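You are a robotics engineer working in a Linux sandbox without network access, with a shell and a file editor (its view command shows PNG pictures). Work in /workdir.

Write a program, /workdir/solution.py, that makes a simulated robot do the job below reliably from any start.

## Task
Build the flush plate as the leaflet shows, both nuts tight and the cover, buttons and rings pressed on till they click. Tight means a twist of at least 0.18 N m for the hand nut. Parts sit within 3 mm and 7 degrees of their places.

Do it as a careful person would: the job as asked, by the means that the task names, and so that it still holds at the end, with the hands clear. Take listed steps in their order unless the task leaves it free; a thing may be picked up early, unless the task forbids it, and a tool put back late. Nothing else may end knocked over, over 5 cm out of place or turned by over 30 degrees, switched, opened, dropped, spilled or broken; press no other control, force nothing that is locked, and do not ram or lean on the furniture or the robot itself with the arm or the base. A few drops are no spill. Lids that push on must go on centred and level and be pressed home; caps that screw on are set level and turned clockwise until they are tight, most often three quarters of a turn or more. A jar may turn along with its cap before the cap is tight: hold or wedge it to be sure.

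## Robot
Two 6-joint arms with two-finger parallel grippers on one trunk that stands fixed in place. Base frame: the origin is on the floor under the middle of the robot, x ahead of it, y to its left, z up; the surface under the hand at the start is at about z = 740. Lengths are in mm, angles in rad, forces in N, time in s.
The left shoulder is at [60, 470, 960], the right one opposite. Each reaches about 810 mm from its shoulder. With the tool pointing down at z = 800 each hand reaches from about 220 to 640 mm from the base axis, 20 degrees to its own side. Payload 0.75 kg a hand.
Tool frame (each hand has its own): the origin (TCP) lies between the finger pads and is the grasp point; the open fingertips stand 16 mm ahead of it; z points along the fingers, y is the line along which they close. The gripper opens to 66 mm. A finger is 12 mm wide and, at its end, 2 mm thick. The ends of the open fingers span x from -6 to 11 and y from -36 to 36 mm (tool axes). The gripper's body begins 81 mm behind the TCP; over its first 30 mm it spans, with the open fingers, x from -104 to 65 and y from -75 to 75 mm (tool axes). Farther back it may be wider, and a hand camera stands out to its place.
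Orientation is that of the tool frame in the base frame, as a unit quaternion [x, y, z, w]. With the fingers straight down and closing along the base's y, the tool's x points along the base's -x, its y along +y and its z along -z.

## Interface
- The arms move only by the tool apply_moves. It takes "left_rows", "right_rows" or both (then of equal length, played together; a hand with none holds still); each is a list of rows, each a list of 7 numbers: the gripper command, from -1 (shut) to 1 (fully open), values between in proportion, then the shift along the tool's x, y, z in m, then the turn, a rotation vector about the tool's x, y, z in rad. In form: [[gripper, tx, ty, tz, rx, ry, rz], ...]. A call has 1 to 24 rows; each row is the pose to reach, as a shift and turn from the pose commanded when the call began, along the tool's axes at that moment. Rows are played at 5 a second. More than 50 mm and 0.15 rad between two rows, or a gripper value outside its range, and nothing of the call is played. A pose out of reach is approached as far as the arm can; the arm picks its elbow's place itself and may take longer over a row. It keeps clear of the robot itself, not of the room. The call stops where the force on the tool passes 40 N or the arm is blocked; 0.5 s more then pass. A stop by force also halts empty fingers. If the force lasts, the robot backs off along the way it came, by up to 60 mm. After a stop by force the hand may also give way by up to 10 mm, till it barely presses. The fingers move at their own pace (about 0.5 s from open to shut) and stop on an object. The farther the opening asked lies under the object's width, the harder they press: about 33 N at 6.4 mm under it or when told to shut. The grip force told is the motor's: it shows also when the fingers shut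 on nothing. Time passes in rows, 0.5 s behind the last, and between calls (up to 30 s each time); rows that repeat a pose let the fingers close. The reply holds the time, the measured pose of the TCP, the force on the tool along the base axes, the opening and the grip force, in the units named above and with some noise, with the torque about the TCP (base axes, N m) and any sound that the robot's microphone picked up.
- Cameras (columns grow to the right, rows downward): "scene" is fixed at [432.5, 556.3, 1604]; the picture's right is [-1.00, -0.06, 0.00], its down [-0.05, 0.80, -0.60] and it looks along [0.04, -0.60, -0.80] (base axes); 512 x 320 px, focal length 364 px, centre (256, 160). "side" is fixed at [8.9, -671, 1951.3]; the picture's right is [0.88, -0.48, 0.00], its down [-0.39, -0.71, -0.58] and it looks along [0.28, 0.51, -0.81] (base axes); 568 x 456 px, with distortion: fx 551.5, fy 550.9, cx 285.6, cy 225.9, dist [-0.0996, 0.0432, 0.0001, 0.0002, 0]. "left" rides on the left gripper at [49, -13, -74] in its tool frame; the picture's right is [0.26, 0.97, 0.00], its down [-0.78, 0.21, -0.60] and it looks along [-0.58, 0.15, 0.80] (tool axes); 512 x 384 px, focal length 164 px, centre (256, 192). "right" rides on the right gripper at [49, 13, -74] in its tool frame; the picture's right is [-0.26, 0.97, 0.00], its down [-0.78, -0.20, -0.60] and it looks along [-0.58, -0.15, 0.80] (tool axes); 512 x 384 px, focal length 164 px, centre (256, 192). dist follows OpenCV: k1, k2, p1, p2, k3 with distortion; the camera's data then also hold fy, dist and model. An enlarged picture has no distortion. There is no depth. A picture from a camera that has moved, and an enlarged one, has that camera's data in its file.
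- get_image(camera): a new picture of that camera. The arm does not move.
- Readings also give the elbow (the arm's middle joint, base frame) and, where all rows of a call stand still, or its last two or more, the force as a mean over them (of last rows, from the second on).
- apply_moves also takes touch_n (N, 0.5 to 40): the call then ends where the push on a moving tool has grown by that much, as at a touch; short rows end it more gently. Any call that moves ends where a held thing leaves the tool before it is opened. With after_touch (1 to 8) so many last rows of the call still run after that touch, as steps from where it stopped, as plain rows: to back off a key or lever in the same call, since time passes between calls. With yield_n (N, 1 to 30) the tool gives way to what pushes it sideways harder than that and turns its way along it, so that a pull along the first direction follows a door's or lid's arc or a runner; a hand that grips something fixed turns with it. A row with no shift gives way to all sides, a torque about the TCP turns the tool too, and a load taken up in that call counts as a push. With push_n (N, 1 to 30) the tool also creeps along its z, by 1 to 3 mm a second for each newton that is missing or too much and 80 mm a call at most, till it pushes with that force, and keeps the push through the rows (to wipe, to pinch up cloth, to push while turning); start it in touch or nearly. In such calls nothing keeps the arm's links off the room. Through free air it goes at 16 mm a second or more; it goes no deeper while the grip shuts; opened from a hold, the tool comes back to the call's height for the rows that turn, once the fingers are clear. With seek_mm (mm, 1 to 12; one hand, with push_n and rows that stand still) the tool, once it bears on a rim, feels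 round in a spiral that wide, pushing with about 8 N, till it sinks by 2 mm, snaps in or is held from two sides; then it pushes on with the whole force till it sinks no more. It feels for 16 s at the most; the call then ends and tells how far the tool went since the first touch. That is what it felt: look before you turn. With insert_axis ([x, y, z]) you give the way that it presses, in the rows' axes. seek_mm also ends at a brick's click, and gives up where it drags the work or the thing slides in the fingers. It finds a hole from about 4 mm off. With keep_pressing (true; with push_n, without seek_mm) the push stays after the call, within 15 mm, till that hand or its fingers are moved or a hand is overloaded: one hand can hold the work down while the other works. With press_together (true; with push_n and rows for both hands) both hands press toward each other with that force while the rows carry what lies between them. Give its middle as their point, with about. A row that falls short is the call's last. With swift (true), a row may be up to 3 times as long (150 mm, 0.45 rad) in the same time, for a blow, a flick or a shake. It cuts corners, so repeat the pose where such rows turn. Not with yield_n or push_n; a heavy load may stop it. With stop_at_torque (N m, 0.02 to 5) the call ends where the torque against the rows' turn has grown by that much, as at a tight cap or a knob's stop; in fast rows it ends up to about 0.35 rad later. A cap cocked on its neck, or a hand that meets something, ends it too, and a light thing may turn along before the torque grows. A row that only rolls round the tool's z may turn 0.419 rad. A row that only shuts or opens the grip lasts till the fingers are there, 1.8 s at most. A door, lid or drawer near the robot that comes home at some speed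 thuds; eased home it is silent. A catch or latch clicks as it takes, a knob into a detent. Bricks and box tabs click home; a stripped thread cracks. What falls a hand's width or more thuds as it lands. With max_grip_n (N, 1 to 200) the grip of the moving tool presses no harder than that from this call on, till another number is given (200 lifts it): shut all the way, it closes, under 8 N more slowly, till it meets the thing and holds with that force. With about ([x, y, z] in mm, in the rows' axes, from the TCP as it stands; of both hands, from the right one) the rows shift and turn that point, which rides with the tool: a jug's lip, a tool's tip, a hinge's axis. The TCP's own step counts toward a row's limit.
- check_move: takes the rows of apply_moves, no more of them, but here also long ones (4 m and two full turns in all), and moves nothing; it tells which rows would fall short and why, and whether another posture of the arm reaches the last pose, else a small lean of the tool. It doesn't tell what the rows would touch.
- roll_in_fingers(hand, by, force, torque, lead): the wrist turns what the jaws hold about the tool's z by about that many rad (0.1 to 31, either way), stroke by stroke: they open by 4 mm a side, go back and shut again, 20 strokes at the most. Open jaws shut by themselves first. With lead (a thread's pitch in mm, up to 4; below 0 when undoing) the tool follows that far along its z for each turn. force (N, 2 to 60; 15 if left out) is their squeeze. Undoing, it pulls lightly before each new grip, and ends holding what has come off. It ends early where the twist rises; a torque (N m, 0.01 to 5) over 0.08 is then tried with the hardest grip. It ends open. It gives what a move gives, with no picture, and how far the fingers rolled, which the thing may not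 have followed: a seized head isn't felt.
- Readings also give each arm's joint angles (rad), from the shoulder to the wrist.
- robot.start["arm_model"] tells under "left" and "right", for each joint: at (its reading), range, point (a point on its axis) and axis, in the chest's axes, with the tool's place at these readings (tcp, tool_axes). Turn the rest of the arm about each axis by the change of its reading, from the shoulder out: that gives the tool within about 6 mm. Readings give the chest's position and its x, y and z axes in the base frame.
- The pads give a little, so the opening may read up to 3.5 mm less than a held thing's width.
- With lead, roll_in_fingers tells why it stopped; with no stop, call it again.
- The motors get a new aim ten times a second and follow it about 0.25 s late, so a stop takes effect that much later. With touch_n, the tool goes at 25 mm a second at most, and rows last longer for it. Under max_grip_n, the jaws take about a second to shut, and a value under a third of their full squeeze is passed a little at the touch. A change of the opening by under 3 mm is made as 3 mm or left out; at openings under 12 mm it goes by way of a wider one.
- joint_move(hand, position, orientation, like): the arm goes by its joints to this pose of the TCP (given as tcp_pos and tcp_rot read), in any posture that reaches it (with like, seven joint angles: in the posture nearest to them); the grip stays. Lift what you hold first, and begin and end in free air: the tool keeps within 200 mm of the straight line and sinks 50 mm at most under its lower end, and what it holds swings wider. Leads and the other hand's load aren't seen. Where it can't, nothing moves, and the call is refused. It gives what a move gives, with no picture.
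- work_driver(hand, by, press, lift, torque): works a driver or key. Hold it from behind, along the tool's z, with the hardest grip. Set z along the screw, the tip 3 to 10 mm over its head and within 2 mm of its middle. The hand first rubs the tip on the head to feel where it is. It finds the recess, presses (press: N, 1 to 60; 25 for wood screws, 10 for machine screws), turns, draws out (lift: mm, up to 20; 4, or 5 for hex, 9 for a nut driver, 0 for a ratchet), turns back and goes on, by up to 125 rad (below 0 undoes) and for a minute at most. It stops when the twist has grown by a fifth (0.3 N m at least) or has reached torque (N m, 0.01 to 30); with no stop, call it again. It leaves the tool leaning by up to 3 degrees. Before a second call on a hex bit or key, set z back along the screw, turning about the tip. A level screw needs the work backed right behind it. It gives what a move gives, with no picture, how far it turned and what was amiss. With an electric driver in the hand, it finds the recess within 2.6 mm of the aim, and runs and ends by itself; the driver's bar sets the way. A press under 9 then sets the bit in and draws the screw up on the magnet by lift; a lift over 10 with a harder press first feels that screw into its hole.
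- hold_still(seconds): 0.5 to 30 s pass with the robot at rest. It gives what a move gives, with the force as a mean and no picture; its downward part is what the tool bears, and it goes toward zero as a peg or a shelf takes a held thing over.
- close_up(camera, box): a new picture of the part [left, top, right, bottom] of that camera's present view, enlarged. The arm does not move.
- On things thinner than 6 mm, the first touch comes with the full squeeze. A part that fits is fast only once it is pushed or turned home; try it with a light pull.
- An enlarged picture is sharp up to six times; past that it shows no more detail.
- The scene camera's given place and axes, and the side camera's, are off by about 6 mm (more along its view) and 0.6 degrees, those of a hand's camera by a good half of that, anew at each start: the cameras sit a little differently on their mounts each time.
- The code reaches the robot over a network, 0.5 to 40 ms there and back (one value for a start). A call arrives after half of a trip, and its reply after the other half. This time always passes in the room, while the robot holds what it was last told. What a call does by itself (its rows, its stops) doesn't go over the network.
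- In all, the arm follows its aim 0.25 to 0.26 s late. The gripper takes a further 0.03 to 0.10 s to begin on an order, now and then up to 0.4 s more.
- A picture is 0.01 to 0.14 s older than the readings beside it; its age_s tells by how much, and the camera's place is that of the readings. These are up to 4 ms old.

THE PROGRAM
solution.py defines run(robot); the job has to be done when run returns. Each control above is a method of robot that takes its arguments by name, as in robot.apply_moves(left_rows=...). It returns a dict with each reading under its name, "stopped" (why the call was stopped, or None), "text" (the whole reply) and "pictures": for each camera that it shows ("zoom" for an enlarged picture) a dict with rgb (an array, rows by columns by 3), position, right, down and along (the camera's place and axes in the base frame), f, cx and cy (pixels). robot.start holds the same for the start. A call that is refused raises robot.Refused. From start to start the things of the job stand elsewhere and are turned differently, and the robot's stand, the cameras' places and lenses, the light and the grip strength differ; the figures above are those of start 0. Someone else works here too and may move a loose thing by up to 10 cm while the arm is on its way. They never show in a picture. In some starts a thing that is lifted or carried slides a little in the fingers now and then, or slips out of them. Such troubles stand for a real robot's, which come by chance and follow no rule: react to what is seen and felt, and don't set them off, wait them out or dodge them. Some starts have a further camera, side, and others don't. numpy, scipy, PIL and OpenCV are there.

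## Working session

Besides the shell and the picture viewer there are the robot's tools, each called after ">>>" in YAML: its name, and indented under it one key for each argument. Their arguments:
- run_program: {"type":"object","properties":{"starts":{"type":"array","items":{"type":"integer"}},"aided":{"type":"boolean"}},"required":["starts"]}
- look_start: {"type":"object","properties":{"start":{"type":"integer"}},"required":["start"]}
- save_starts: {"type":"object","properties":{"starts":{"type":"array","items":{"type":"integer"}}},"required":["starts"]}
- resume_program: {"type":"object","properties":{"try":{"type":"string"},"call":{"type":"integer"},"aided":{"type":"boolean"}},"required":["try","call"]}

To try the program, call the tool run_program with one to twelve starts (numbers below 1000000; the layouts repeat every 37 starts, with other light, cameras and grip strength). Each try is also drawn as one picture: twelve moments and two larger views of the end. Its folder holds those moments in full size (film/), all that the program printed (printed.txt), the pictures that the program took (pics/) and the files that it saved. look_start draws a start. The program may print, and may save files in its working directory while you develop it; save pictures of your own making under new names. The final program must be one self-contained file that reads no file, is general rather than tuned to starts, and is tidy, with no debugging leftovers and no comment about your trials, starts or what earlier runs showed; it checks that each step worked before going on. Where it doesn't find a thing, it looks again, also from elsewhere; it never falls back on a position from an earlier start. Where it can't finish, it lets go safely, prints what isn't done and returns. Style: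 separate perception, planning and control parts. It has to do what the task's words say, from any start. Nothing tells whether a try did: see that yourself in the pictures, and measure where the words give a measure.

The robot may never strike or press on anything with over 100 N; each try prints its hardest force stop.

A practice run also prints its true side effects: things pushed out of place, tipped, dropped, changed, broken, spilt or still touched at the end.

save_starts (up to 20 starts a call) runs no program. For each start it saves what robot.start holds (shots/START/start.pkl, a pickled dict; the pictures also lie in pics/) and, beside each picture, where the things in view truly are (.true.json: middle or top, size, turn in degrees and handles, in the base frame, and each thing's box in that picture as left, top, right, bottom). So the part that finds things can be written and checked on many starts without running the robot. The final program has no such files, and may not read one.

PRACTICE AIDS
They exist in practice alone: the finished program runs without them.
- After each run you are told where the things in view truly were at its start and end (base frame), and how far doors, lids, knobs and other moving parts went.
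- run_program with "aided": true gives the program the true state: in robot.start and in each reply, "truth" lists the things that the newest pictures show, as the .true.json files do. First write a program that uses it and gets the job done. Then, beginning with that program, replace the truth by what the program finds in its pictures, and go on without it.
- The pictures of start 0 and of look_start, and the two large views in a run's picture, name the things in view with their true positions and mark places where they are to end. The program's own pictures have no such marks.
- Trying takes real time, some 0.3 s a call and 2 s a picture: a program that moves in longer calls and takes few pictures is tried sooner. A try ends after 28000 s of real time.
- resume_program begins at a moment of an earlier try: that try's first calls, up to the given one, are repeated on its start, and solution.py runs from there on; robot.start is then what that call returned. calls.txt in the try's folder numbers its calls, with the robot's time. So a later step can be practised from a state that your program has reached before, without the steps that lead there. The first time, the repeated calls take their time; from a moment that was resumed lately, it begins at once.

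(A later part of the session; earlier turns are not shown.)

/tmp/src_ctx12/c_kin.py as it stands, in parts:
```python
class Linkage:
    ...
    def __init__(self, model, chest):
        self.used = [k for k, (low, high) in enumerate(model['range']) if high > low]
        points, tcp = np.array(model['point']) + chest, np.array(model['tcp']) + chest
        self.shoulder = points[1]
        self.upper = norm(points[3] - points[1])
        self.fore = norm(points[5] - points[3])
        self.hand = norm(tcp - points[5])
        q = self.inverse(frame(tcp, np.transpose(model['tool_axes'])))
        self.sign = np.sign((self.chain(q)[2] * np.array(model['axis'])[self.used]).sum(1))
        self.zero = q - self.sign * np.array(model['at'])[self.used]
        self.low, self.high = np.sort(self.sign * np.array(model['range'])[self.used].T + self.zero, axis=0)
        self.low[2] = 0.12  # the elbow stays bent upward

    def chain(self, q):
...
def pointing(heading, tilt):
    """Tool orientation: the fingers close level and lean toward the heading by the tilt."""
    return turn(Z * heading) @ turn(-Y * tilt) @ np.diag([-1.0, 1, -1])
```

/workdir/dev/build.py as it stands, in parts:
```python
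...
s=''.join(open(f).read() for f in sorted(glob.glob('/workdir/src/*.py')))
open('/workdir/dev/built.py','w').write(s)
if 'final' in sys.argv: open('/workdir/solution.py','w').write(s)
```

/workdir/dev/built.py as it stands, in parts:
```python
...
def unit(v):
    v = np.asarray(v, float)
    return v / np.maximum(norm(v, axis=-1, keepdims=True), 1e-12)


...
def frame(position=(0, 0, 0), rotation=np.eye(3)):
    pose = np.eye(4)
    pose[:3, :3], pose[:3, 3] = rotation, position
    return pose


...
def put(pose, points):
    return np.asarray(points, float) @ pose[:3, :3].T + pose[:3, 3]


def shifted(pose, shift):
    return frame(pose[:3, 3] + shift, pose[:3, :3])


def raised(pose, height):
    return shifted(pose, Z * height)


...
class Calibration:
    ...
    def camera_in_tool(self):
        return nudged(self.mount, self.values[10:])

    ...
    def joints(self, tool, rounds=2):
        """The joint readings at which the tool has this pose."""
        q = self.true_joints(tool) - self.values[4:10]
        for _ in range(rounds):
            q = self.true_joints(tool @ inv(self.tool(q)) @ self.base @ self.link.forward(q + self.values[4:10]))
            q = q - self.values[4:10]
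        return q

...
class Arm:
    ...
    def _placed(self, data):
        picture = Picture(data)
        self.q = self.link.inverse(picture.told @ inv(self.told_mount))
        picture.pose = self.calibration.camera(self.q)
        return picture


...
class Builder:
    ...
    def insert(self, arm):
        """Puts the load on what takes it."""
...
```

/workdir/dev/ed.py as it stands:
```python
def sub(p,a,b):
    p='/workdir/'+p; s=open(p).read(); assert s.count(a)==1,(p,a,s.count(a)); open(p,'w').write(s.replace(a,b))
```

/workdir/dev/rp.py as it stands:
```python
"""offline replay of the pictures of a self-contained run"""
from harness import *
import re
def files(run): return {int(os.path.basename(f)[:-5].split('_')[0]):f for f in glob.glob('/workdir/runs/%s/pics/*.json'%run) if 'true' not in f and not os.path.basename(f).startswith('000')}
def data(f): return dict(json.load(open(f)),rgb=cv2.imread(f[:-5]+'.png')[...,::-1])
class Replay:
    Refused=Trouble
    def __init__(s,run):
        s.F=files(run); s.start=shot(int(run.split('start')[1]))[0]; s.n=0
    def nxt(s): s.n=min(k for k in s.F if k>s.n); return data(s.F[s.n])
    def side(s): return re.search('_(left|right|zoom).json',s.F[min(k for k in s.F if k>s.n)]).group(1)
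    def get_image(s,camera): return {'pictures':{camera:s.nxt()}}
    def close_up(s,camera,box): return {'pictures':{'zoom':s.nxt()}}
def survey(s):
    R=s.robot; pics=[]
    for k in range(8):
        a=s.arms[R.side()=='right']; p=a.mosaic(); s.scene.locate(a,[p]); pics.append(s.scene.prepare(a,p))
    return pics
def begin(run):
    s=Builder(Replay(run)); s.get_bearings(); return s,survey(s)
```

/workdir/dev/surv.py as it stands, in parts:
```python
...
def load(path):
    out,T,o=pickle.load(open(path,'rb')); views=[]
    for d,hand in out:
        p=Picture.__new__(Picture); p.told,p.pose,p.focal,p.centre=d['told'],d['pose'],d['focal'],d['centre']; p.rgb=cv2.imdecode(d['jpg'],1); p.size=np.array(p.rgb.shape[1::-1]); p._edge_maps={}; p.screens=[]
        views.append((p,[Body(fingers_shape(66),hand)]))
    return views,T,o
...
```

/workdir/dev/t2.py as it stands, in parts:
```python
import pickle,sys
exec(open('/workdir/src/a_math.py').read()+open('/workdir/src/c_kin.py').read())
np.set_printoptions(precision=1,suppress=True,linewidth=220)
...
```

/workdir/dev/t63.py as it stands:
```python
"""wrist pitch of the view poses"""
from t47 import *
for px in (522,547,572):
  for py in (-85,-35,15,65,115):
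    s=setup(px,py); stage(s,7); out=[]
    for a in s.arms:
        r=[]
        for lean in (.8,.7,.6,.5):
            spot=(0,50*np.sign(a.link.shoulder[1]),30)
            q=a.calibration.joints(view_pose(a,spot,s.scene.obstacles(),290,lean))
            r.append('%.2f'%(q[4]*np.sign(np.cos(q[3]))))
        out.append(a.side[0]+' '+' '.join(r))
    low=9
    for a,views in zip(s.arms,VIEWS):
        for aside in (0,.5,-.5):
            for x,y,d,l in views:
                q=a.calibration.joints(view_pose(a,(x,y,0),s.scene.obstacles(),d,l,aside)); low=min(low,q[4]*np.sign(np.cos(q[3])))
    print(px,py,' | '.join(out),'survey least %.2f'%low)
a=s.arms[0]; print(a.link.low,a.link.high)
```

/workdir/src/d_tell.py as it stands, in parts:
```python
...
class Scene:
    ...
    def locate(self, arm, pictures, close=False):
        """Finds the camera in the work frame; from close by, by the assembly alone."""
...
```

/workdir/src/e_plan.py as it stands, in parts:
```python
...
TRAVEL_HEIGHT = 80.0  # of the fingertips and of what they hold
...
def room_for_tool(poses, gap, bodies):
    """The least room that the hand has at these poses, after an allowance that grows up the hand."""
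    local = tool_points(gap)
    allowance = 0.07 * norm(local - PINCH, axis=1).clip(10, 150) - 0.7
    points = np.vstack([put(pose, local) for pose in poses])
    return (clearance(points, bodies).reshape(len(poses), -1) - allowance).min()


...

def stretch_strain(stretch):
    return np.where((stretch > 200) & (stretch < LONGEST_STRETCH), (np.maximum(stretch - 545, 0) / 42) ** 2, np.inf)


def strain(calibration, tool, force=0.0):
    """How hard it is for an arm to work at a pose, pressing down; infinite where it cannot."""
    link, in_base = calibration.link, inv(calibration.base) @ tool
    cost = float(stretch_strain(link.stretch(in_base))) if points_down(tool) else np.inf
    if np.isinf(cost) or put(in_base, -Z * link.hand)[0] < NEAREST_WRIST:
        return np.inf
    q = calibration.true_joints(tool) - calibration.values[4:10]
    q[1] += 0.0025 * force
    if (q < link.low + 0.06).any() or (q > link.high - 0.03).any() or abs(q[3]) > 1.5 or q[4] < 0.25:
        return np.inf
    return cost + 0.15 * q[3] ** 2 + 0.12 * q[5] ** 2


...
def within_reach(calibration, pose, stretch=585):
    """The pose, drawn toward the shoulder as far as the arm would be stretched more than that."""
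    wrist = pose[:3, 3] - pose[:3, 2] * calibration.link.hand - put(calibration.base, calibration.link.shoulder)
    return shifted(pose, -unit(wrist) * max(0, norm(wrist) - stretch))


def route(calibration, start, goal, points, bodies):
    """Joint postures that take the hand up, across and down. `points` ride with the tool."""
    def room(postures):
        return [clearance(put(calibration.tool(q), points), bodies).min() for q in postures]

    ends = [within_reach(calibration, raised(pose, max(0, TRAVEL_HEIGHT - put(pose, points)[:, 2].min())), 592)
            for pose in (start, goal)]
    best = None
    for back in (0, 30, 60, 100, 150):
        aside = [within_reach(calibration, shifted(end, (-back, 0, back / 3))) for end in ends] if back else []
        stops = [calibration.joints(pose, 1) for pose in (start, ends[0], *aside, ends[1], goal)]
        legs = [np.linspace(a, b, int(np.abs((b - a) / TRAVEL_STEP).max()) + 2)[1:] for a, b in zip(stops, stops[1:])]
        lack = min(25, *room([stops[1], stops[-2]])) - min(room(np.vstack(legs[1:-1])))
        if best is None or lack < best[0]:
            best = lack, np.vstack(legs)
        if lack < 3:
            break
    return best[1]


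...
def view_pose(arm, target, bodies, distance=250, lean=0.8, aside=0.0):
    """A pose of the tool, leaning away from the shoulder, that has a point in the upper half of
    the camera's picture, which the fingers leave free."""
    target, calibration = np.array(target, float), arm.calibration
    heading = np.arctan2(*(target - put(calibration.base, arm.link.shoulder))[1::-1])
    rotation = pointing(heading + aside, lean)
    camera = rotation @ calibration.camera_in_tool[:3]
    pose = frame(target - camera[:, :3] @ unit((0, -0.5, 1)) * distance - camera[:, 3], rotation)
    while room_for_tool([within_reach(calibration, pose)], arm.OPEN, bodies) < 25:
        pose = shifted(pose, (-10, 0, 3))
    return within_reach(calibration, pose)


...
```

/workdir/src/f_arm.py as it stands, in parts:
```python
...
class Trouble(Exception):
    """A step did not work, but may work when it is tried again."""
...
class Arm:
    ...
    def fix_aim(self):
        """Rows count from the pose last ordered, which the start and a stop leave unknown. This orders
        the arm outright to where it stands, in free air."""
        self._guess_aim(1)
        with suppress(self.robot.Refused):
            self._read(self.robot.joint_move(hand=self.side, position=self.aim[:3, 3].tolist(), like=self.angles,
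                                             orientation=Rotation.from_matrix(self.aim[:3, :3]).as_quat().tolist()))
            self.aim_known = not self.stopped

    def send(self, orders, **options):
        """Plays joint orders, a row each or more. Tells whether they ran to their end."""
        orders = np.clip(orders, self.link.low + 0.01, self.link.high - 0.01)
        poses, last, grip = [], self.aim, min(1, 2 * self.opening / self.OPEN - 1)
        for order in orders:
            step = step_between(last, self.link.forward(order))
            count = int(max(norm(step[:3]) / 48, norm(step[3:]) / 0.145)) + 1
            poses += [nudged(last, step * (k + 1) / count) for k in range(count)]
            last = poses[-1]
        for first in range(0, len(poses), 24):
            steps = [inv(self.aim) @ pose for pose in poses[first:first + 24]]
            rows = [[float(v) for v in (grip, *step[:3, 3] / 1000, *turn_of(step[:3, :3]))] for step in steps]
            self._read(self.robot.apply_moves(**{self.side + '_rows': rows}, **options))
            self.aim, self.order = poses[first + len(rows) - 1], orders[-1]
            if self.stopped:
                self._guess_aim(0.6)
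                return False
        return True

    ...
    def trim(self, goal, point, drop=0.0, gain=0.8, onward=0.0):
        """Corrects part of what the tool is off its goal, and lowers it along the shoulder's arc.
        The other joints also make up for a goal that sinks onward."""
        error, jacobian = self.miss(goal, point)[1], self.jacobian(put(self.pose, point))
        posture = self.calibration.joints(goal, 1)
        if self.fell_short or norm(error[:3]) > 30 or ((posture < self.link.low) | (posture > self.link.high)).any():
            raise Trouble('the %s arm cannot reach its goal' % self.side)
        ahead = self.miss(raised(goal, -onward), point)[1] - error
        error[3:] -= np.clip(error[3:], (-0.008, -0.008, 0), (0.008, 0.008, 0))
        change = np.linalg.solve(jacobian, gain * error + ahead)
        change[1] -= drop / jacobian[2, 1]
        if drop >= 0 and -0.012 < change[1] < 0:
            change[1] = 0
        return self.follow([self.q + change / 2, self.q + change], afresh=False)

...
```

```bash
cd /workdir; cat > /tmp/e.py <<'E'
import sys; sys.path.insert(0,'/workdir/dev')
from ed import sub
sub('src/c_kin.py',"""        self.low[2] = 0.12  # the elbow stays bent upward
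""","""        self.low[[2, 4]] = 0.12  # the elbow and the wrist stay bent, so that they cannot flip over
""")
sub('src/e_plan.py',"""def stretch_strain(stretch):""",'''def wrist_bent(q):
    """Whether the wrist is well away from lying straight and from bending upward."""
    return abs(q[3]) < 1.5 and q[4] > 0.25


def stretch_strain(stretch):''')
sub('src/e_plan.py',"""(q > link.high - 0.03).any() or abs(q[3]) > 1.5 or q[4] < 0.25:""","""(q > link.high - 0.03).any() or not wrist_bent(q):""")
sub('src/e_plan.py',"""    ends = [within_reach(calibration, raised(pose, max(0, TRAVEL_HEIGHT - put(pose, points)[:, 2].min())), 592)
            for pose in (start, goal)]
    best = None
    for back in (0, 30, 60, 100, 150):
        aside = [within_reach(calibration, shifted(end, (-back, 0, back / 3))) for end in ends] if back else []
        stops = [calibration.joints(pose, 1) for pose in (start, ends[0], *aside, ends[1], goal)]
""","""    def drawn_back(pose, back):
        q = calibration.joints(within_reach(calibration, shifted(pose, (-back, 0, back / 3))), 1)
        return q if wrist_bent(q) else np.r_[q[:3], calibration.joints(pose, 1)[3:]]

    ends = [within_reach(calibration, raised(pose, max(0, TRAVEL_HEIGHT - put(pose, points)[:, 2].min())), 592)
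            for pose in (start, goal)]
    best = None
    for back in (0, 30, 60, 100, 150):
        stops = [calibration.joints(pose, 1) for pose in (start, *ends, goal)]
        stops[2:2] = [drawn_back(end, back) for end in ends if back]
""")
sub('src/e_plan.py','''    """A pose of the tool, leaning away from the shoulder, that has a point in the upper half of
    the camera's picture, which the fingers leave free."""
    target, calibration = np.array(target, float), arm.calibration
    heading = np.arctan2(*(target - put(calibration.base, arm.link.shoulder))[1::-1])
    rotation = pointing(heading + aside, lean)
    camera = rotation @ calibration.camera_in_tool[:3]
    pose = frame(target - camera[:, :3] @ unit((0, -0.5, 1)) * distance - camera[:, 3], rotation)
    while room_for_tool([within_reach(calibration, pose)], arm.OPEN, bodies) < 25:
        pose = shifted(pose, (-10, 0, 3))
    return within_reach(calibration, pose)
''','''    """A pose of the tool that has a point in the upper half of the camera's picture, which the fingers
    leave free. It leans away from the shoulder as asked, or as far as the wrist stays bent."""
    target, calibration = np.array(target, float), arm.calibration
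    heading = np.arctan2(*(target - put(calibration.base, arm.link.shoulder))[1::-1])
    for less in np.arange(0, 0.5, 0.03):
        rotation = pointing(heading + aside, lean - less)
        camera = rotation @ calibration.camera_in_tool[:3]
        pose = frame(target - camera[:, :3] @ unit((0, -0.5, 1)) * distance - camera[:, 3], rotation)
        while room_for_tool([within_reach(calibration, pose)], arm.OPEN, bodies) < 25:
            pose = shifted(pose, (-10, 0, 3))
        pose = within_reach(calibration, pose)
        if wrist_bent(calibration.joints(pose, 1)):
            break
    return pose
''')
sub('src/f_arm.py',"""            self.aim, self.order = poses[first + len(rows) - 1], orders[-1]
""","""            self.aim, self.order = poses[first + len(rows) - 1], orders[-1]
            self.aim_known &= not self.fell_short
""")
sub('src/f_arm.py',"""            raise Trouble('the %s arm cannot reach its goal' % self.side)""","""            self.aim_known = False
            raise Trouble('the %s arm cannot reach its goal' % self.side)""")
sub('src/f_arm.py','''        """Rows count from the pose last ordered, which the start and a stop leave unknown. This orders
        the arm outright to where it stands, in free air."""''','''        """Rows count from the pose last ordered, which the start, a stop and a row that falls short leave
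        unknown. This orders the arm outright to where it stands, in free air."""''')
E
python /tmp/e.py; python dev/build.py; cd dev; python t63.py; cat ed.py; grep -n "low\b" ../src/*.py | grep link
```

```text
522 -85 l 0.25 0.41 0.64 0.88 | r 0.26 0.28 0.49 0.69 survey least 0.85
522 -35 l 0.27 0.36 0.58 0.81 | r 0.28 0.31 0.52 0.73 survey least 0.89
522 15 l 0.30 0.32 0.54 0.75 | r 0.25 0.34 0.56 0.78 survey least 0.93
522 65 l 0.27 0.29 0.50 0.71 | r 0.30 0.39 0.62 0.85 survey least 0.88
522 115 l 0.25 0.27 0.48 0.68 | r 0.29 0.45 0.69 0.94 survey least 0.82
547 -85 l 0.28 0.44 0.68 0.92 | r 0.27 0.30 0.51 0.72 survey least 0.89
547 -35 l 0.30 0.39 0.61 0.84 | r 0.30 0.33 0.54 0.76 survey least 0.93
547 15 l 0.25 0.34 0.56 0.78 | r 0.28 0.37 0.59 0.81 survey least 0.97
547 65 l 0.29 0.31 0.52 0.73 | r 0.26 0.42 0.65 0.89 survey least 0.92
547 115 l 0.26 0.29 0.50 0.70 | r 0.32 0.48 0.73 0.99 survey least 0.85
572 -85 l 0.31 0.48 0.72 0.98 | r 0.29 0.32 0.53 0.74 survey least 0.93
572 -35 l 0.26 0.42 0.65 0.88 | r 0.26 0.35 0.57 0.79 survey least 0.97
572 15 l 0.28 0.37 0.59 0.81 | r 0.30 0.39 0.62 0.85 survey least 1.01
572 65 l 0.31 0.33 0.55 0.76 | r 0.29 0.45 0.68 0.93 survey least 0.97
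572 115 l 0.28 0.30 0.52 0.72 | r 0.28 0.52 0.77 1.05 survey least 0.89
[-3.05 -3.19  0.12 -3.05  0.12 -3.06] [ 3.05 -0.15  2.91  3.05  2.2   3.05]
def sub(p,a,b):
    p='/workdir/'+p; s=open(p).read(); assert s.count(a)==1,(p,a,s.count(a)); open(p,'w').write(s.replace(a,b))
../src/e_plan.py:79:    if (q < link.low + 0.06).any() or (q > link.high - 0.03).any() or not wrist_bent(q):
../src/f_arm.py:71:        orders = np.clip(orders, self.link.low + 0.01, self.link.high - 0.01)
../src/f_arm.py:152:        if self.fell_short or norm(error[:3]) > 30 or ((posture < self.link.low) | (posture > self.link.high)).any():
```

```bash
cd /workdir; sed -n '794,872p' runs/071_start287756/calls.txt | awk '{printf "%s:%s:%s  ", $1,$2,$4} NR%6==0{print ""}'; echo; cat runs/071_start287756/printed.txt; ls runs | tail -12
```

```text
794:1079.8:apply_moves  795:1079.8:get_image  796:1079.8:close_up  797:1082.1:apply_moves  798:1082.1:get_image  799:1082.1:close_up  
800:1083.6:apply_moves  801:1084.5:apply_moves  802:1085.5:apply_moves  803:1086.4:apply_moves  804:1087.5:apply_moves  805:1088.6:apply_moves  
806:1089.8:apply_moves  807:1091.0:apply_moves  808:1092.1:apply_moves  809:1093.2:apply_moves  810:1094.3:apply_moves  811:1095.4:apply_moves  
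812:1096.9:apply_moves  813:1098.9:apply_moves  814:1100.0:apply_moves  815:1100.0:get_image  816:1100.0:close_up  817:1101.9:apply_moves  
818:1101.9:get_image  819:1101.9:close_up  820:1103.4:apply_moves  821:1104.3:apply_moves  822:1105.3:apply_moves  823:1106.4:apply_moves  
824:1107.5:apply_moves  825:1108.6:apply_moves  826:1109.7:apply_moves  827:1110.9:apply_moves  828:1112.0:apply_moves  829:1113.1:apply_moves  
830:1114.3:apply_moves  831:1115.9:apply_moves  832:1117.8:apply_moves  833:1118.9:apply_moves  834:1118.9:get_image  835:1118.9:close_up  
836:1120.3:joint_move  837:1121.7:apply_moves  838:1121.7:get_image  839:1121.7:close_up  840:1123.2:apply_moves  841:1124.2:apply_moves  
842:1125.3:apply_moves  843:1126.4:apply_moves  844:1127.5:apply_moves  845:1128.6:apply_moves  846:1129.7:apply_moves  847:1130.9:apply_moves  
848:1132.0:apply_moves  849:1133.1:apply_moves  850:1134.7:apply_moves  851:1136.6:apply_moves  852:1137.7:apply_moves  853:1137.7:get_image  
854:1137.7:close_up  855:1139.1:joint_move  856:1140.4:apply_moves  857:1140.4:get_image  858:1140.5:close_up  859:1142.2:apply_moves  
860:1143.1:apply_moves  861:1144.2:apply_moves  862:1145.3:apply_moves  863:1146.5:apply_moves  864:1147.6:apply_moves  865:1148.7:apply_moves  
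866:1150.6:apply_moves  867:1151.7:apply_moves  868:1151.7:get_image  869:1151.8:close_up  870:1157.9:apply_moves  871:1158.8:apply_moves  
872:1162.7:apply_moves  
Trying again: the large trim ring did not click home.
Trying again: the large trim ring did not click home.
Trying again: the large trim ring did not click home.
The flush plate is built.
068_start555026
070_start555026
071_start205561
071_start287756
071_start36989
071_start444008
071_start444011
071_start444014
071_start444017
071_start444029
073_start444011
074_start444011
```

```bash
cd /workdir
cat > solution.py <<'E'
import numpy as np
def run(robot):
    s=robot.start
    for k in ('left_tcp_pos','left_tcp_rot','left_force','left_ft_torque','left_finger_gap','left_joint angles','stopped'): print(k,s.get(k))
    r=robot.hold_still(seconds=1.0)
    print(r['left_force'],r['left_tcp_pos'],r.get('heard'))
    robot.get_image(camera='left')
    r=robot.close_up(camera='left',box=[176,95,336,215])
    for t in r.get('truth',[]): print(t['name'],t['centre'],t.get('tilt'),t.get('foot_top_z'))
    robot.get_image(camera='right')
E
```

```text
(no output)
```

>>> resume_program:
  try: "071_start287756"
  call: 809
  aided: true

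```text
start 287756: the program ran to its end; ended at 1095 s after 4 calls; force stops 0; side effects: flush ring full is still touched; picture: runs/075_start287756/film.png
truly, at the start (base frame, mm): cross brace middle [707.0, 205.0, 764.0], turned -90.0 degrees; red push rod middle [431.0, 13.0, 766.0], turned 33.0 degrees; return spring middle [481.0, 182.0, 756.0], turned 104.0 degrees; blue push rod middle [463.0, 278.0, 766.0], turned -68.0 degrees; return spring middle [422.0, 195.0, 756.0], turned -107.0 degrees; hand nut middle [430.0, 133.0, 757.0], turned 51.0 degrees; large flush button middle [454.0, -138.0, 761.0], turned 3.0 degrees; hand nut middle [624.0, 257.0, 757.0], turned 177.0 degrees; small flush button middle [472.0, -258.0, 761.0], turned -90.0 degrees; cover plate middle [596.0, -269.0, 767.0], turned -90.0 degrees; large trim ring middle [617.0, 130.0, 754.0], turned -90.0 degrees; small trim ring middle [472.0, -331.0, 754.0], turned -90.0 degrees; back plate middle [572.0, -35.0, 769.0], turned -90.0 degrees; flush plate board middle [602.0, -45.0, 749.0], turned -90.0 degrees; flush plate leaflet middle [733.0, -105.0, 897.0], turned -90.0 degrees
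truly, at the end (base frame, mm): cross brace middle [571.0, -35.0, 762.0], turned -90.0 degrees; red push rod middle [571.0, 7.0, 774.0], turned 47.0 degrees; return spring middle [571.0, 7.0, 774.0], turned 44.0 degrees; blue push rod middle [571.0, -77.0, 774.0], turned -98.0 degrees; return spring middle [571.0, -77.0, 774.0], turned -136.0 degrees; hand nut middle [613.0, -35.0, 775.0], turned -12.0 degrees; large flush button middle [571.0, 7.0, 793.0], turned 33.0 degrees; hand nut middle [529.0, -35.0, 775.0], turned 110.0 degrees; small flush button middle [571.0, -77.0, 793.0], turned -105.0 degrees; cover plate middle [571.0, -35.0, 777.0], turned -90.0 degrees; large trim ring middle [571.0, 7.0, 797.0], turned -104.0 degrees; small trim ring middle [471.0, -331.0, 754.0], turned -90.0 degrees; back plate middle [571.0, -35.0, 769.0], turned -90.0 degrees; flush plate board middle [601.0, -46.0, 749.0], turned -90.0 degrees; flush plate leaflet middle [733.0, -106.0, 897.0], turned -90.0 degrees; guest soap middle [485.0, -430.0, 751.0], turned -90.0 degrees
truly, parts that move: green guest tray left inner wall turns from 90 (shut) to 0 (open) degrees: -0 at the start, -0 to -0 on the way, -0 at the end; green guest tray left front ear turns from 90 (shut) to 0 (open) degrees: -0 at the start, -0 to -0 on the way, -0 at the end
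left_tcp_pos [564.6, 9.2, 818.5]
left_tcp_rot [0.423, 0.857, -0.091, 0.28]
left_force [13.3, -12.1, 26.3]
left_ft_torque [0.3, -0.71, -0.24]
left_finger_gap 53.3
left_joint angles [0.735, 0.998, 0.0, 0.874, 0.031, 0.674, -0.201]
stopped None
[12.5, -10.3, 26.5] [564.6, 9.4, 818.5] None
cross brace [571.0, -35.0, 762.0] 0 [757.0, 767.0]
red push rod [571.0, 7.0, 774.0] 0 [757.0, 791.0]
return spring [571.0, 7.0, 774.0] 0 [767.0, 781.0]
blue push rod [571.0, -77.0, 774.0] 0 [757.0, 791.0]
return spring [571.0, -77.0, 774.0] 0 [767.0, 781.0]
hand nut [613.0, -35.0, 775.0] 0 [767.0, 784.0]
large flush button [571.0, 7.0, 793.0] 0 [781.0, 805.0]
hand nut [529.0, -35.0, 775.0] 0 [767.0, 784.0]
small flush button [571.0, -77.0, 793.0] 0 [781.0, 805.0]
cover plate [571.0, -35.0, 777.0] 0 [758.0, 795.0]
large trim ring [571.0, 7.0, 797.0] 3 [789.0, 805.0]
small trim ring [471.0, -331.0, 754.0] 0 [749.0, 760.0]
back plate [571.0, -35.0, 769.0] 0 [749.0, 790.0]
flush plate board [601.0, -46.0, 749.0] 0 [740.0, 759.0]
flush plate leaflet [733.0, -106.0, 897.0] 0 [749.0, 1045.0]
guest soap [485.0, -430.0, 751.0] 0 [740.0, 762.0]
```

```bash
cd /workdir; cp dev/solution_071.py solution.py; ls runs/075_start287756/pics | tail; python - <<'E'
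import cv2,glob,numpy as np
fs=sorted(glob.glob('/workdir/runs/075_start287756/pics/*.png'))
print(fs)
z=[f for f in fs if 'zoom' in f][-1]
im=cv2.imread(z); print(im.shape)
cv2.imwrite('/tmp/s.png',cv2.resize(im,None,fx=2,fy=2,interpolation=cv2.INTER_CUBIC))
E
```

```text
866_left.json
866_left.png
867_zoom.json
867_zoom.png
868_right.json
868_right.png
['/workdir/runs/075_start287756/pics/866_left.png', '/workdir/runs/075_start287756/pics/867_zoom.png', '/workdir/runs/075_start287756/pics/868_right.png']
(384, 512, 3)
```

View /tmp/s.png

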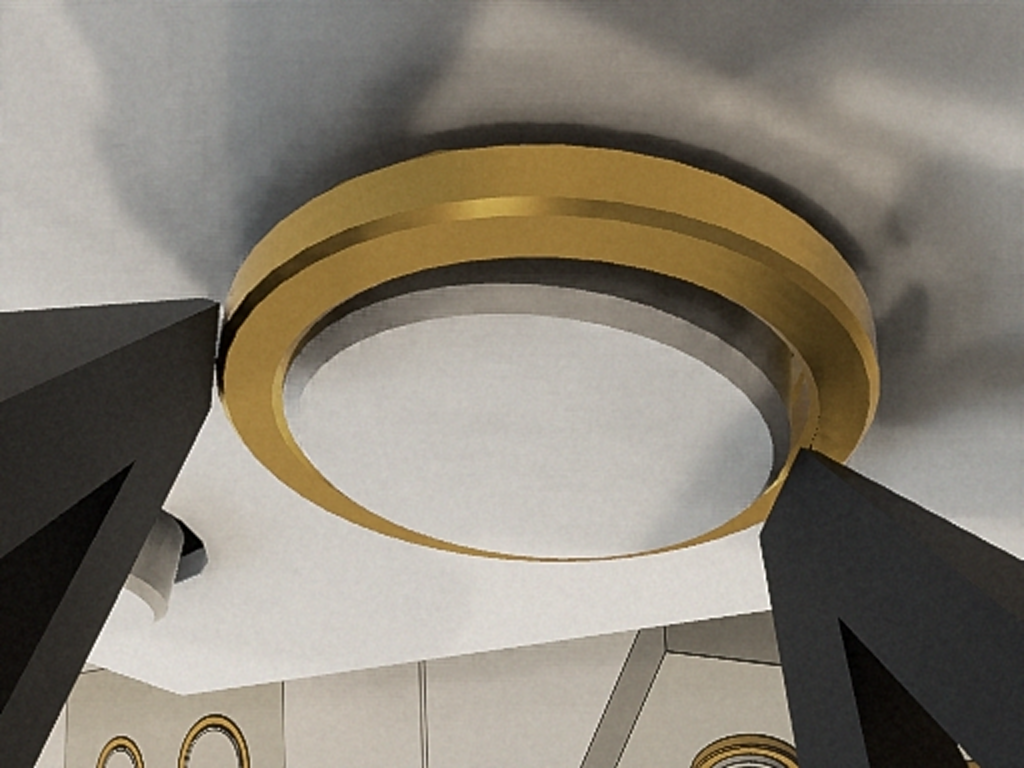

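```bash
cd /workdir; cat > solution.py <<'E'
import numpy as np
def run(robot):
    s=robot.start
    for k in ('left_tcp_pos','left_tcp_rot','left_force','left_ft_torque','left_finger_gap','left_joint angles','stopped'): print(k,s.get(k))
    r=robot.close_up(camera='left',box=[176,95,336,215])
    for t in r.get('truth',[]):
        if 'large' in t['name']: print(t['name'],t['centre'],t.get('tilt'),t.get('foot_top_z'))
E
```

```text
(no output)
```

>>> resume_program:
  try: "071_start287756"
  call: 803
  aided: true

```text
start 287756: the program ran to its end; ended at 1086 s after 1 calls; force stops 0; side effects: none; picture: runs/076_start287756/film.png
truly, at the start (base frame, mm): cross brace middle [707.0, 205.0, 764.0], turned -90.0 degrees; red push rod middle [431.0, 13.0, 766.0], turned 33.0 degrees; return spring middle [481.0, 182.0, 756.0], turned 104.0 degrees; blue push rod middle [463.0, 278.0, 766.0], turned -68.0 degrees; return spring middle [422.0, 195.0, 756.0], turned -107.0 degrees; hand nut middle [430.0, 133.0, 757.0], turned 51.0 degrees; large flush button middle [454.0, -138.0, 761.0], turned 3.0 degrees; hand nut middle [624.0, 257.0, 757.0], turned 177.0 degrees; small flush button middle [472.0, -258.0, 761.0], turned -90.0 degrees; cover plate middle [596.0, -269.0, 767.0], turned -90.0 degrees; large trim ring middle [617.0, 130.0, 754.0], turned -90.0 degrees; small trim ring middle [472.0, -331.0, 754.0], turned -90.0 degrees; back plate middle [572.0, -35.0, 769.0], turned -90.0 degrees; flush plate board middle [602.0, -45.0, 749.0], turned -90.0 degrees; flush plate leaflet middle [733.0, -105.0, 897.0], turned -90.0 degrees
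truly, at the end (base frame, mm): cross brace middle [571.0, -36.0, 762.0], turned -90.0 degrees; red push rod middle [571.0, 6.0, 774.0], turned 47.0 degrees; return spring middle [571.0, 6.0, 774.0], turned 44.0 degrees; blue push rod middle [571.0, -78.0, 774.0], turned -98.0 degrees; return spring middle [571.0, -78.0, 774.0], turned -136.0 degrees; hand nut middle [613.0, -36.0, 775.0], turned -12.0 degrees; large flush button middle [571.0, 6.0, 793.0], turned 33.0 degrees; hand nut middle [529.0, -36.0, 775.0], turned 110.0 degrees; small flush button middle [571.0, -78.0, 793.0], turned -105.0 degrees; cover plate middle [571.0, -36.0, 777.0], turned -90.0 degrees; large trim ring middle [571.0, 6.0, 797.0], turned -105.0 degrees; small trim ring middle [471.0, -332.0, 754.0], turned -90.0 degrees; back plate middle [571.0, -36.0, 769.0], turned -90.0 degrees; flush plate board middle [602.0, -46.0, 749.0], turned -90.0 degrees; flush plate leaflet middle [733.0, -106.0, 897.0], turned -90.0 degrees; guest soap middle [485.0, -430.0, 751.0], turned -90.0 degrees
truly, parts that move: green guest tray left inner wall turns from 90 (shut) to 0 (open) degrees: -0 at the start, -0 to -0 on the way, -0 at the end; green guest tray left front ear turns from 90 (shut) to 0 (open) degrees: -0 at the start, -0 to -0 on the way, -0 at the end
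left_tcp_pos [568.6, 5.6, 827.1]
left_tcp_rot [0.392, 0.868, -0.105, 0.286]
left_force [-12.3, 10.6, 2.3]
left_ft_torque [-0.11, 0.02, 0.07]
left_finger_gap 53.1
left_joint angles [0.733, 0.998, 0.0, 0.852, 0.04, 0.675, -0.14]
stopped None
large flush button [571.0, 6.0, 793.0] 0 [781.0, 805.0]
large trim ring [571.0, 6.0, 797.0] 0 [791.0, 802.0]
```

>>> resume_program:
  try: "071_start287756"
  call: 806
  aided: true

```text
start 287756: the program ran to its end; ended at 1090 s after 1 calls; force stops 0; side effects: flush ring full is still touched; picture: runs/077_start287756/film.png
truly, at the start (base frame, mm): cross brace middle [707.0, 205.0, 764.0], turned -90.0 degrees; red push rod middle [431.0, 13.0, 766.0], turned 33.0 degrees; return spring middle [481.0, 182.0, 756.0], turned 104.0 degrees; blue push rod middle [463.0, 278.0, 766.0], turned -68.0 degrees; return spring middle [422.0, 195.0, 756.0], turned -107.0 degrees; hand nut middle [430.0, 133.0, 757.0], turned 51.0 degrees; large flush button middle [454.0, -138.0, 761.0], turned 3.0 degrees; hand nut middle [624.0, 257.0, 757.0], turned 177.0 degrees; small flush button middle [472.0, -258.0, 761.0], turned -90.0 degrees; cover plate middle [596.0, -269.0, 767.0], turned -90.0 degrees; large trim ring middle [617.0, 130.0, 754.0], turned -90.0 degrees; small trim ring middle [472.0, -331.0, 754.0], turned -90.0 degrees; back plate middle [572.0, -35.0, 769.0], turned -90.0 degrees; flush plate board middle [602.0, -45.0, 749.0], turned -90.0 degrees; flush plate leaflet middle [733.0, -105.0, 897.0], turned -90.0 degrees
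truly, at the end (base frame, mm): large flush button middle [571.0, 6.0, 793.0], turned 33.0 degrees; small flush button middle [571.0, -78.0, 793.0], turned -105.0 degrees; cover plate middle [571.0, -36.0, 777.0], turned -90.0 degrees; large trim ring middle [571.0, 7.0, 797.0], turned -105.0 degrees; small trim ring middle [471.0, -331.0, 754.0], turned -90.0 degrees; back plate middle [571.0, -36.0, 769.0], turned -90.0 degrees; flush plate board middle [602.0, -46.0, 749.0], turned -90.0 degrees; flush plate leaflet middle [733.0, -106.0, 897.0], turned -90.0 degrees; guest soap middle [485.0, -430.0, 751.0], turned -90.0 degrees; green guest tray left front ear middle [472.0, -558.0, 741.0], turned to -0.0 degrees (shut 90.0, open 0.0); lip balm tin middle [568.0, -430.0, 750.0], turned -90.0 degrees; green guest tray left inner wall middle [548.0, -512.0, 741.0], turned to -0.0 degrees (shut 90.0, open 0.0); green guest tray left wall top middle [548.0, -535.0, 741.0], turned to -0.0 degrees (shut 90.0, open 0.0); green guest tray left outer wall middle [548.0, -558.0, 741.0], turned to 0.0 degrees (shut 90.0, open 0.0); hand lotion middle [655.0, -430.0, 776.0], turned -90.0 degrees; green guest tray front wall middle [471.0, -685.0, 741.0], turned to -0.0 degrees (shut 90.0, open 0.0)
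truly, parts that move: green guest tray left front ear turns from 90 (shut) to 0 (open) degrees: -0 at the start, -0 to -0 on the way, -0 at the end; green guest tray left inner wall turns from 90 (shut) to 0 (open) degrees: -0 at the start, -0 to -0 on the way, -0 at the end; green guest tray left wall top turns from 90 (shut) to 0 (open) degrees: -0 at the start, -0 to -0 on the way, -0 at the end; green guest tray left outer wall turns from 90 (shut) to 0 (open) degrees: 0 at the start, 0 to 0 on the way, 0 at the end; green guest tray front wall turns from 90 (shut) to 0 (open) degrees: -0 at the start, -0 to -0 on the way, -0 at the end
left_tcp_pos [565.8, 8.0, 819.4]
left_tcp_rot [0.407, 0.863, -0.098, 0.283]
left_force [5.9, -5.5, 14.9]
left_ft_torque [0.19, -0.34, -0.08]
left_finger_gap 53.3
left_joint angles [0.733, 0.998, 0.0, 0.874, 0.035, 0.663, -0.169]
stopped None
large flush button [571.0, 6.0, 793.0] 0 [781.0, 805.0]
large trim ring [571.0, 7.0, 797.0] 4 [789.0, 805.0]
```

```bash
cd /workdir; cp dev/solution_071.py solution.py; python - <<'E'
import cv2,glob,numpy as np
ims=[cv2.imread(sorted(glob.glob('/workdir/runs/%s_start287756/pics/*zoom.png'%r))[-1]) for r in ('076','077')]
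cv2.imwrite('/tmp/s.png',cv2.resize(np.hstack(ims),None,fx=1.4,fy=1.4,interpolation=cv2.INTER_CUBIC))
E
```

```text
(no output)
```

View /tmp/s.png

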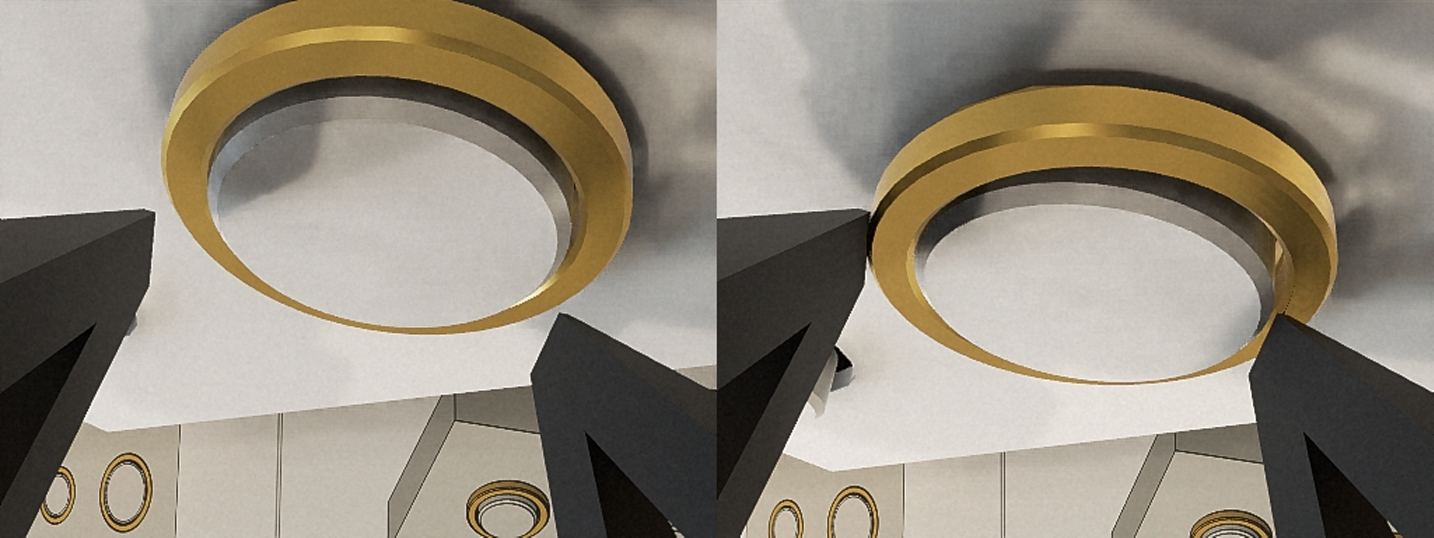

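```bash
cd /workdir; grep -n "def fingers_shape" -A22 src/b_model.py; grep -n "def ring" -A14 src/b_model.py; grep -n "RING\|^TIP\|^PINCH\|def button" src/b_model.py; cd dev; python - <<'E'
import pickle,glob,numpy as np
out=[]
for f in sorted(glob.glob('/workdir/runs/0[4-7]*/log.pkl')):
    try: first,calls=pickle.load(open(f,'rb'))
    except Exception as e: continue
    for i,c in enumerate(calls):
        if c[0]=='apply_moves' and 'snap' in (c[2].get('heard') or ''):
            k=[k for k in c[1] if 'rows' in k][0]; side=k[:-5]; o=(c[1][k][-1][0]+1)*33
            if o>30: out.append((o,c[2][side+'_finger_gap'],c[2][side+'_force'][2],side[0]))
for o in sorted(set(round(x[0]) for x in out)):
    g=np.array([x[1] for x in out if round(x[0])==o]); F=np.array([x[2] for x in out if round(x[0])==o]); print(o,len(g),np.percentile(g-o,[0,10,50,90,100]).round(1),'F',np.percentile(F,[0,10,50,90,100]).round(1))
E
```

```text
266:def fingers_shape(gap):
267-    shape = Shape()
268-    for side in (-1, 1):
269-        corners = finger_corners(gap, side)
270-        tip, base = corners[:2]
271-        faces = np.cross(np.roll(tip, -1, 0) - tip, base - tip)
272-        faces *= np.sign(((tip - corners[:2].mean((0, 1))) * faces).sum(1))[:, None]
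273-        for k in range(4):
274-            shape.line(tip[k], tip[(k + 1) % 4], faces[k], Z, 0.5).line(tip[k], base[k], faces[k - 1], faces[k], 0.5)
275-        shape.hull(corners[:2].reshape(-1, 3)).hull(corners[1:].reshape(-1, 3))
276-    return shape
277-
278-
279-def box_points(low, high, spacing):
280-    """Points on the faces of a box, at most a spacing apart."""
281-    axes = [np.linspace(a, b, int((b - a) / spacing) + 2) for a, b in zip(low, high)]
282-    points = np.stack(np.meshgrid(*axes), -1).reshape(-1, 3)
283-    return points[(np.isclose(points, low) | np.isclose(points, high)).any(1)]
284-
285-
286-# Boxes round the gripper's body, its camera, its bracket and the wrist, and how finely to sample each.
287-HAND_BOXES = [((-32, -77, -100), (32, 77, -66), 12), ((30, -30, -105), (66, 30, -70), 12),
288-              ((-116, -24, -140), (-40, 24, -92), 16), ((-40, -36, -235), (36, 36, -100), 24)]
247:def ring_shape(radius):
248-    bore, spigot = radius - 5.8, radius - 3
249-    shape = Shape().lathe([(bore, 5), (bore, 0.7), (bore + 0.7, 0), (spigot, 0), (spigot, 5), (radius - 0.7, 5),
250-                           (radius, 5.6), (radius, 10.15), (radius - 0.8, 11), (bore + 0.8, 11), (bore, 10.15),
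251-                           (bore, 5)])
252-    return shape.tube(bore, radius, 5, 11).tube(bore, spigot, 0, 5)
253-
254-
255-PINCH = np.array([2.6, 0, 10])  # the middle of the pads' ends, in the tool frame
256-TIP = np.array([7.6, 0, 16])  # the edge of the fingertips that is lowest when the tool leans
257-
258-
259-def finger_corners(gap, side):
260-    """Corners of a finger's cross-sections, from its tip to its root, in the tool frame."""
261-    sections = [(16, -2.4, 7.6, -0.1, 1.7), (-24, -16.6, 15.5, 3.95, 20), (-48, -25, 27, 5, 36), (-85, -30, 27, 5, 36)]
240:def button_shape(radius):
255:PINCH = np.array([2.6, 0, 10])  # the middle of the pads' ends, in the tool frame
256:TIP = np.array([7.6, 0, 16])  # the edge of the fingertips that is lowest when the tool leans
366:SPRING = Kind(spring_shape(), STEEL, 9, 14, 2.5, 7, (90,), reversible=True)
368:RINGS = [Kind(ring_shape(radius), GOLD, radius, 11, 4.5, 7, (18, 180)) for radius in (29.6, 23.65)]
369:(LARGE_BUTTON, SMALL_BUTTON), (LARGE_RING, SMALL_RING) = BUTTONS, RINGS
381:        self.leeway = 1.6 if kind in RINGS else 3.0
393:        if self.kind is SPRING:  # coils show their place less exactly, but this near they must be round the rod
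399:        return self.kind in RINGS and self.lines_up(pose, self.entry - 4, 0.3, 6)
429:            Part('spring on the red rod', SPRING, red, 42, 18, 18),
430:            Part('spring on the blue rod', SPRING, blue, 42, 18, 18),
434:            Part('large trim ring', LARGE_RING, red, 56, 42, 41),
435:            Part('small trim ring', SMALL_RING, blue, 56, 42, 41)]
39 40 [-0.4 -0.   0.3  0.6  0.8] F [15.  16.8 19.4 21.4 23.2]
41 1 [0. 0. 0. 0. 0.] F [20.5 20.5 20.5 20.5 20.5]
51 38 [-0.4 -0.2  0.   0.2  0.8] F [15.9 19.  21.2 23.8 30.9]
```

```bash
cd /workdir/dev; cat > t64.py <<'E'
from rp import *
s,pics=begin('071_start287756'); R=s.robot; a=s.arms[0]
P=s.scene.parts
for p in P[:10]: p.pose,p.seated=p.seat,True
def pic(n,run=None):
    d=data(files(run)[n] if run else R.F[n]); return a._placed(d)
def look(ns,close=True,gap=66):
    a.gap=gap; ps=[pic(n) for n in ns]; s.scene.locate(a,ps,close); return ps
ns=[n for n in sorted(R.F) if 760<n<930]
print([(n,os.path.basename(R.F[n]).split('_')[1][:1]) for n in ns])
E
python t64.py; grep -n "get_image\|close_up" ../runs/071_start287756/calls.txt | awk -F: '{print $2}' | awk '{printf "%s ",$1} END{print NR}' | cut -c1-20; python - <<'E'
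n=0
L=[l.split() for l in open('/workdir/runs/071_start287756/calls.txt')]
print([l[0]+l[3][0] for l in L if 730<int(l[0])<870 and l[3] in('get_image','close_up')])
E
sed -n '/def locate/,/def match_load/p' ../src/d_tell.py
```

```text
[(762, 'r'), (763, 'z'), (771, 'r'), (772, 'z'), (774, 'r'), (775, 'z'), (778, 'r'), (779, 'z'), (780, 'z'), (790, 'r'), (791, 'z'), (794, 'r'), (795, 'z'), (797, 'r'), (798, 'z'), (809, 'r'), (810, 'z'), (815, 'l'), (816, 'z'), (824, 'l'), (825, 'z'), (827, 'l'), (828, 'z'), (831, 'l'), (832, 'z'), (833, 'z'), (844, 'l'), (845, 'z'), (848, 'l'), (849, 'z'), (852, 'l'), (853, 'z'), (869, 'l'), (870, 'z'), (872, 'l'), (873, 'z'), (888, 'l'), (889, 'z'), (892, 'l'), (893, 'z'), (907, 'l'), (908, 'z'), (912, 'l'), (913, 'z'), (923, 'l'), (924, 'z'), (928, 'r'), (929, 'z')]
3 4 5 6 7 9 10 11 12
['738g', '739c', '742g', '743c', '745g', '746c', '756g', '757c', '762g', '763c', '771g', '772c', '774g', '775c', '778g', '779c', '780c', '791g', '792c', '795g', '796c', '798g', '799c', '815g', '816c', '818g', '819c', '834g', '835c', '838g', '839c', '853g', '854c', '857g', '858c', '868g', '869c']
    def locate(self, arm, pictures, close=False):
        """Finds the camera in the work frame; from close by, by the assembly alone."""
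        if not close and len(arm.calibration.sights) < 3:
            self.locate(arm, pictures, close=True)
        marks = [self.plate] + [part for part in self.lying if part.seated and part.kind is not SPRING]
        marks += [] if close else [self.board, self.leaflet]
        others, camera = [body for body in self.things() if body not in marks], pictures[-1].pose
        cov = arm.calibration.camera_cov(arm.q) * 1.5 + spread(0.5, 0.001)
        vague = np.trace(cov[:3, :3]) > 10 ** 2
        match, jumped = None, False
        for attempt in range(8 if vague else 3):
            wider = attempt > (3 if vague else 0)
            doubt = cov + wider * Calibration.JUMP
            trial = Match(pictures, marks, doubt, camera[:3, 3], self.hand(arm), others, attempt)
            if match is None or trial.share > match.share + 0.06 * wider:
                match, jumped = trial, wider
            if match.share > 0.55 and attempt >= 2 * vague:
                break
        if match.share > (0.5 if vague or jumped else 0.3):
            arm.calibration.learn(arm.q, inv(match.moved(np.eye(4))) @ camera, match.information, jumped)
        for picture in pictures:
            picture.pose = arm.calibration.camera(arm.q)

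    def locate_by_load(self, arm, pictures):
        """Finds a hand by its load, in the other hand's pictures."""
        (fingers, load), camera = self.hand(arm), arm.calibration.camera(arm.q)
        screens = self.things() + [fingers, Body(hand_shape(), arm.pose)]
        match = Match(pictures, [load], spread(3, 0.015), camera[:3, 3], screens)
        if match.share > 0.4:
            arm.calibration.learn(arm.q, match.moved(camera), match.information)

    def match_part(self, pictures, part, shift, tilt):
        """Matches a part that lies as believed, give or take these shifts and tilts."""
        tilt *= tilt_trust(part.kind)
        cov = spread(shift, (tilt, tilt, 0.05 if tilt_of(part.pose) > 0.05 else 0 if part.kind.round else 0.03))
        return Match(pictures, [part], cov, put(part.pose, part.kind.middle), self.things(part))

    def match_load(self, arm, pictures, slide):
```

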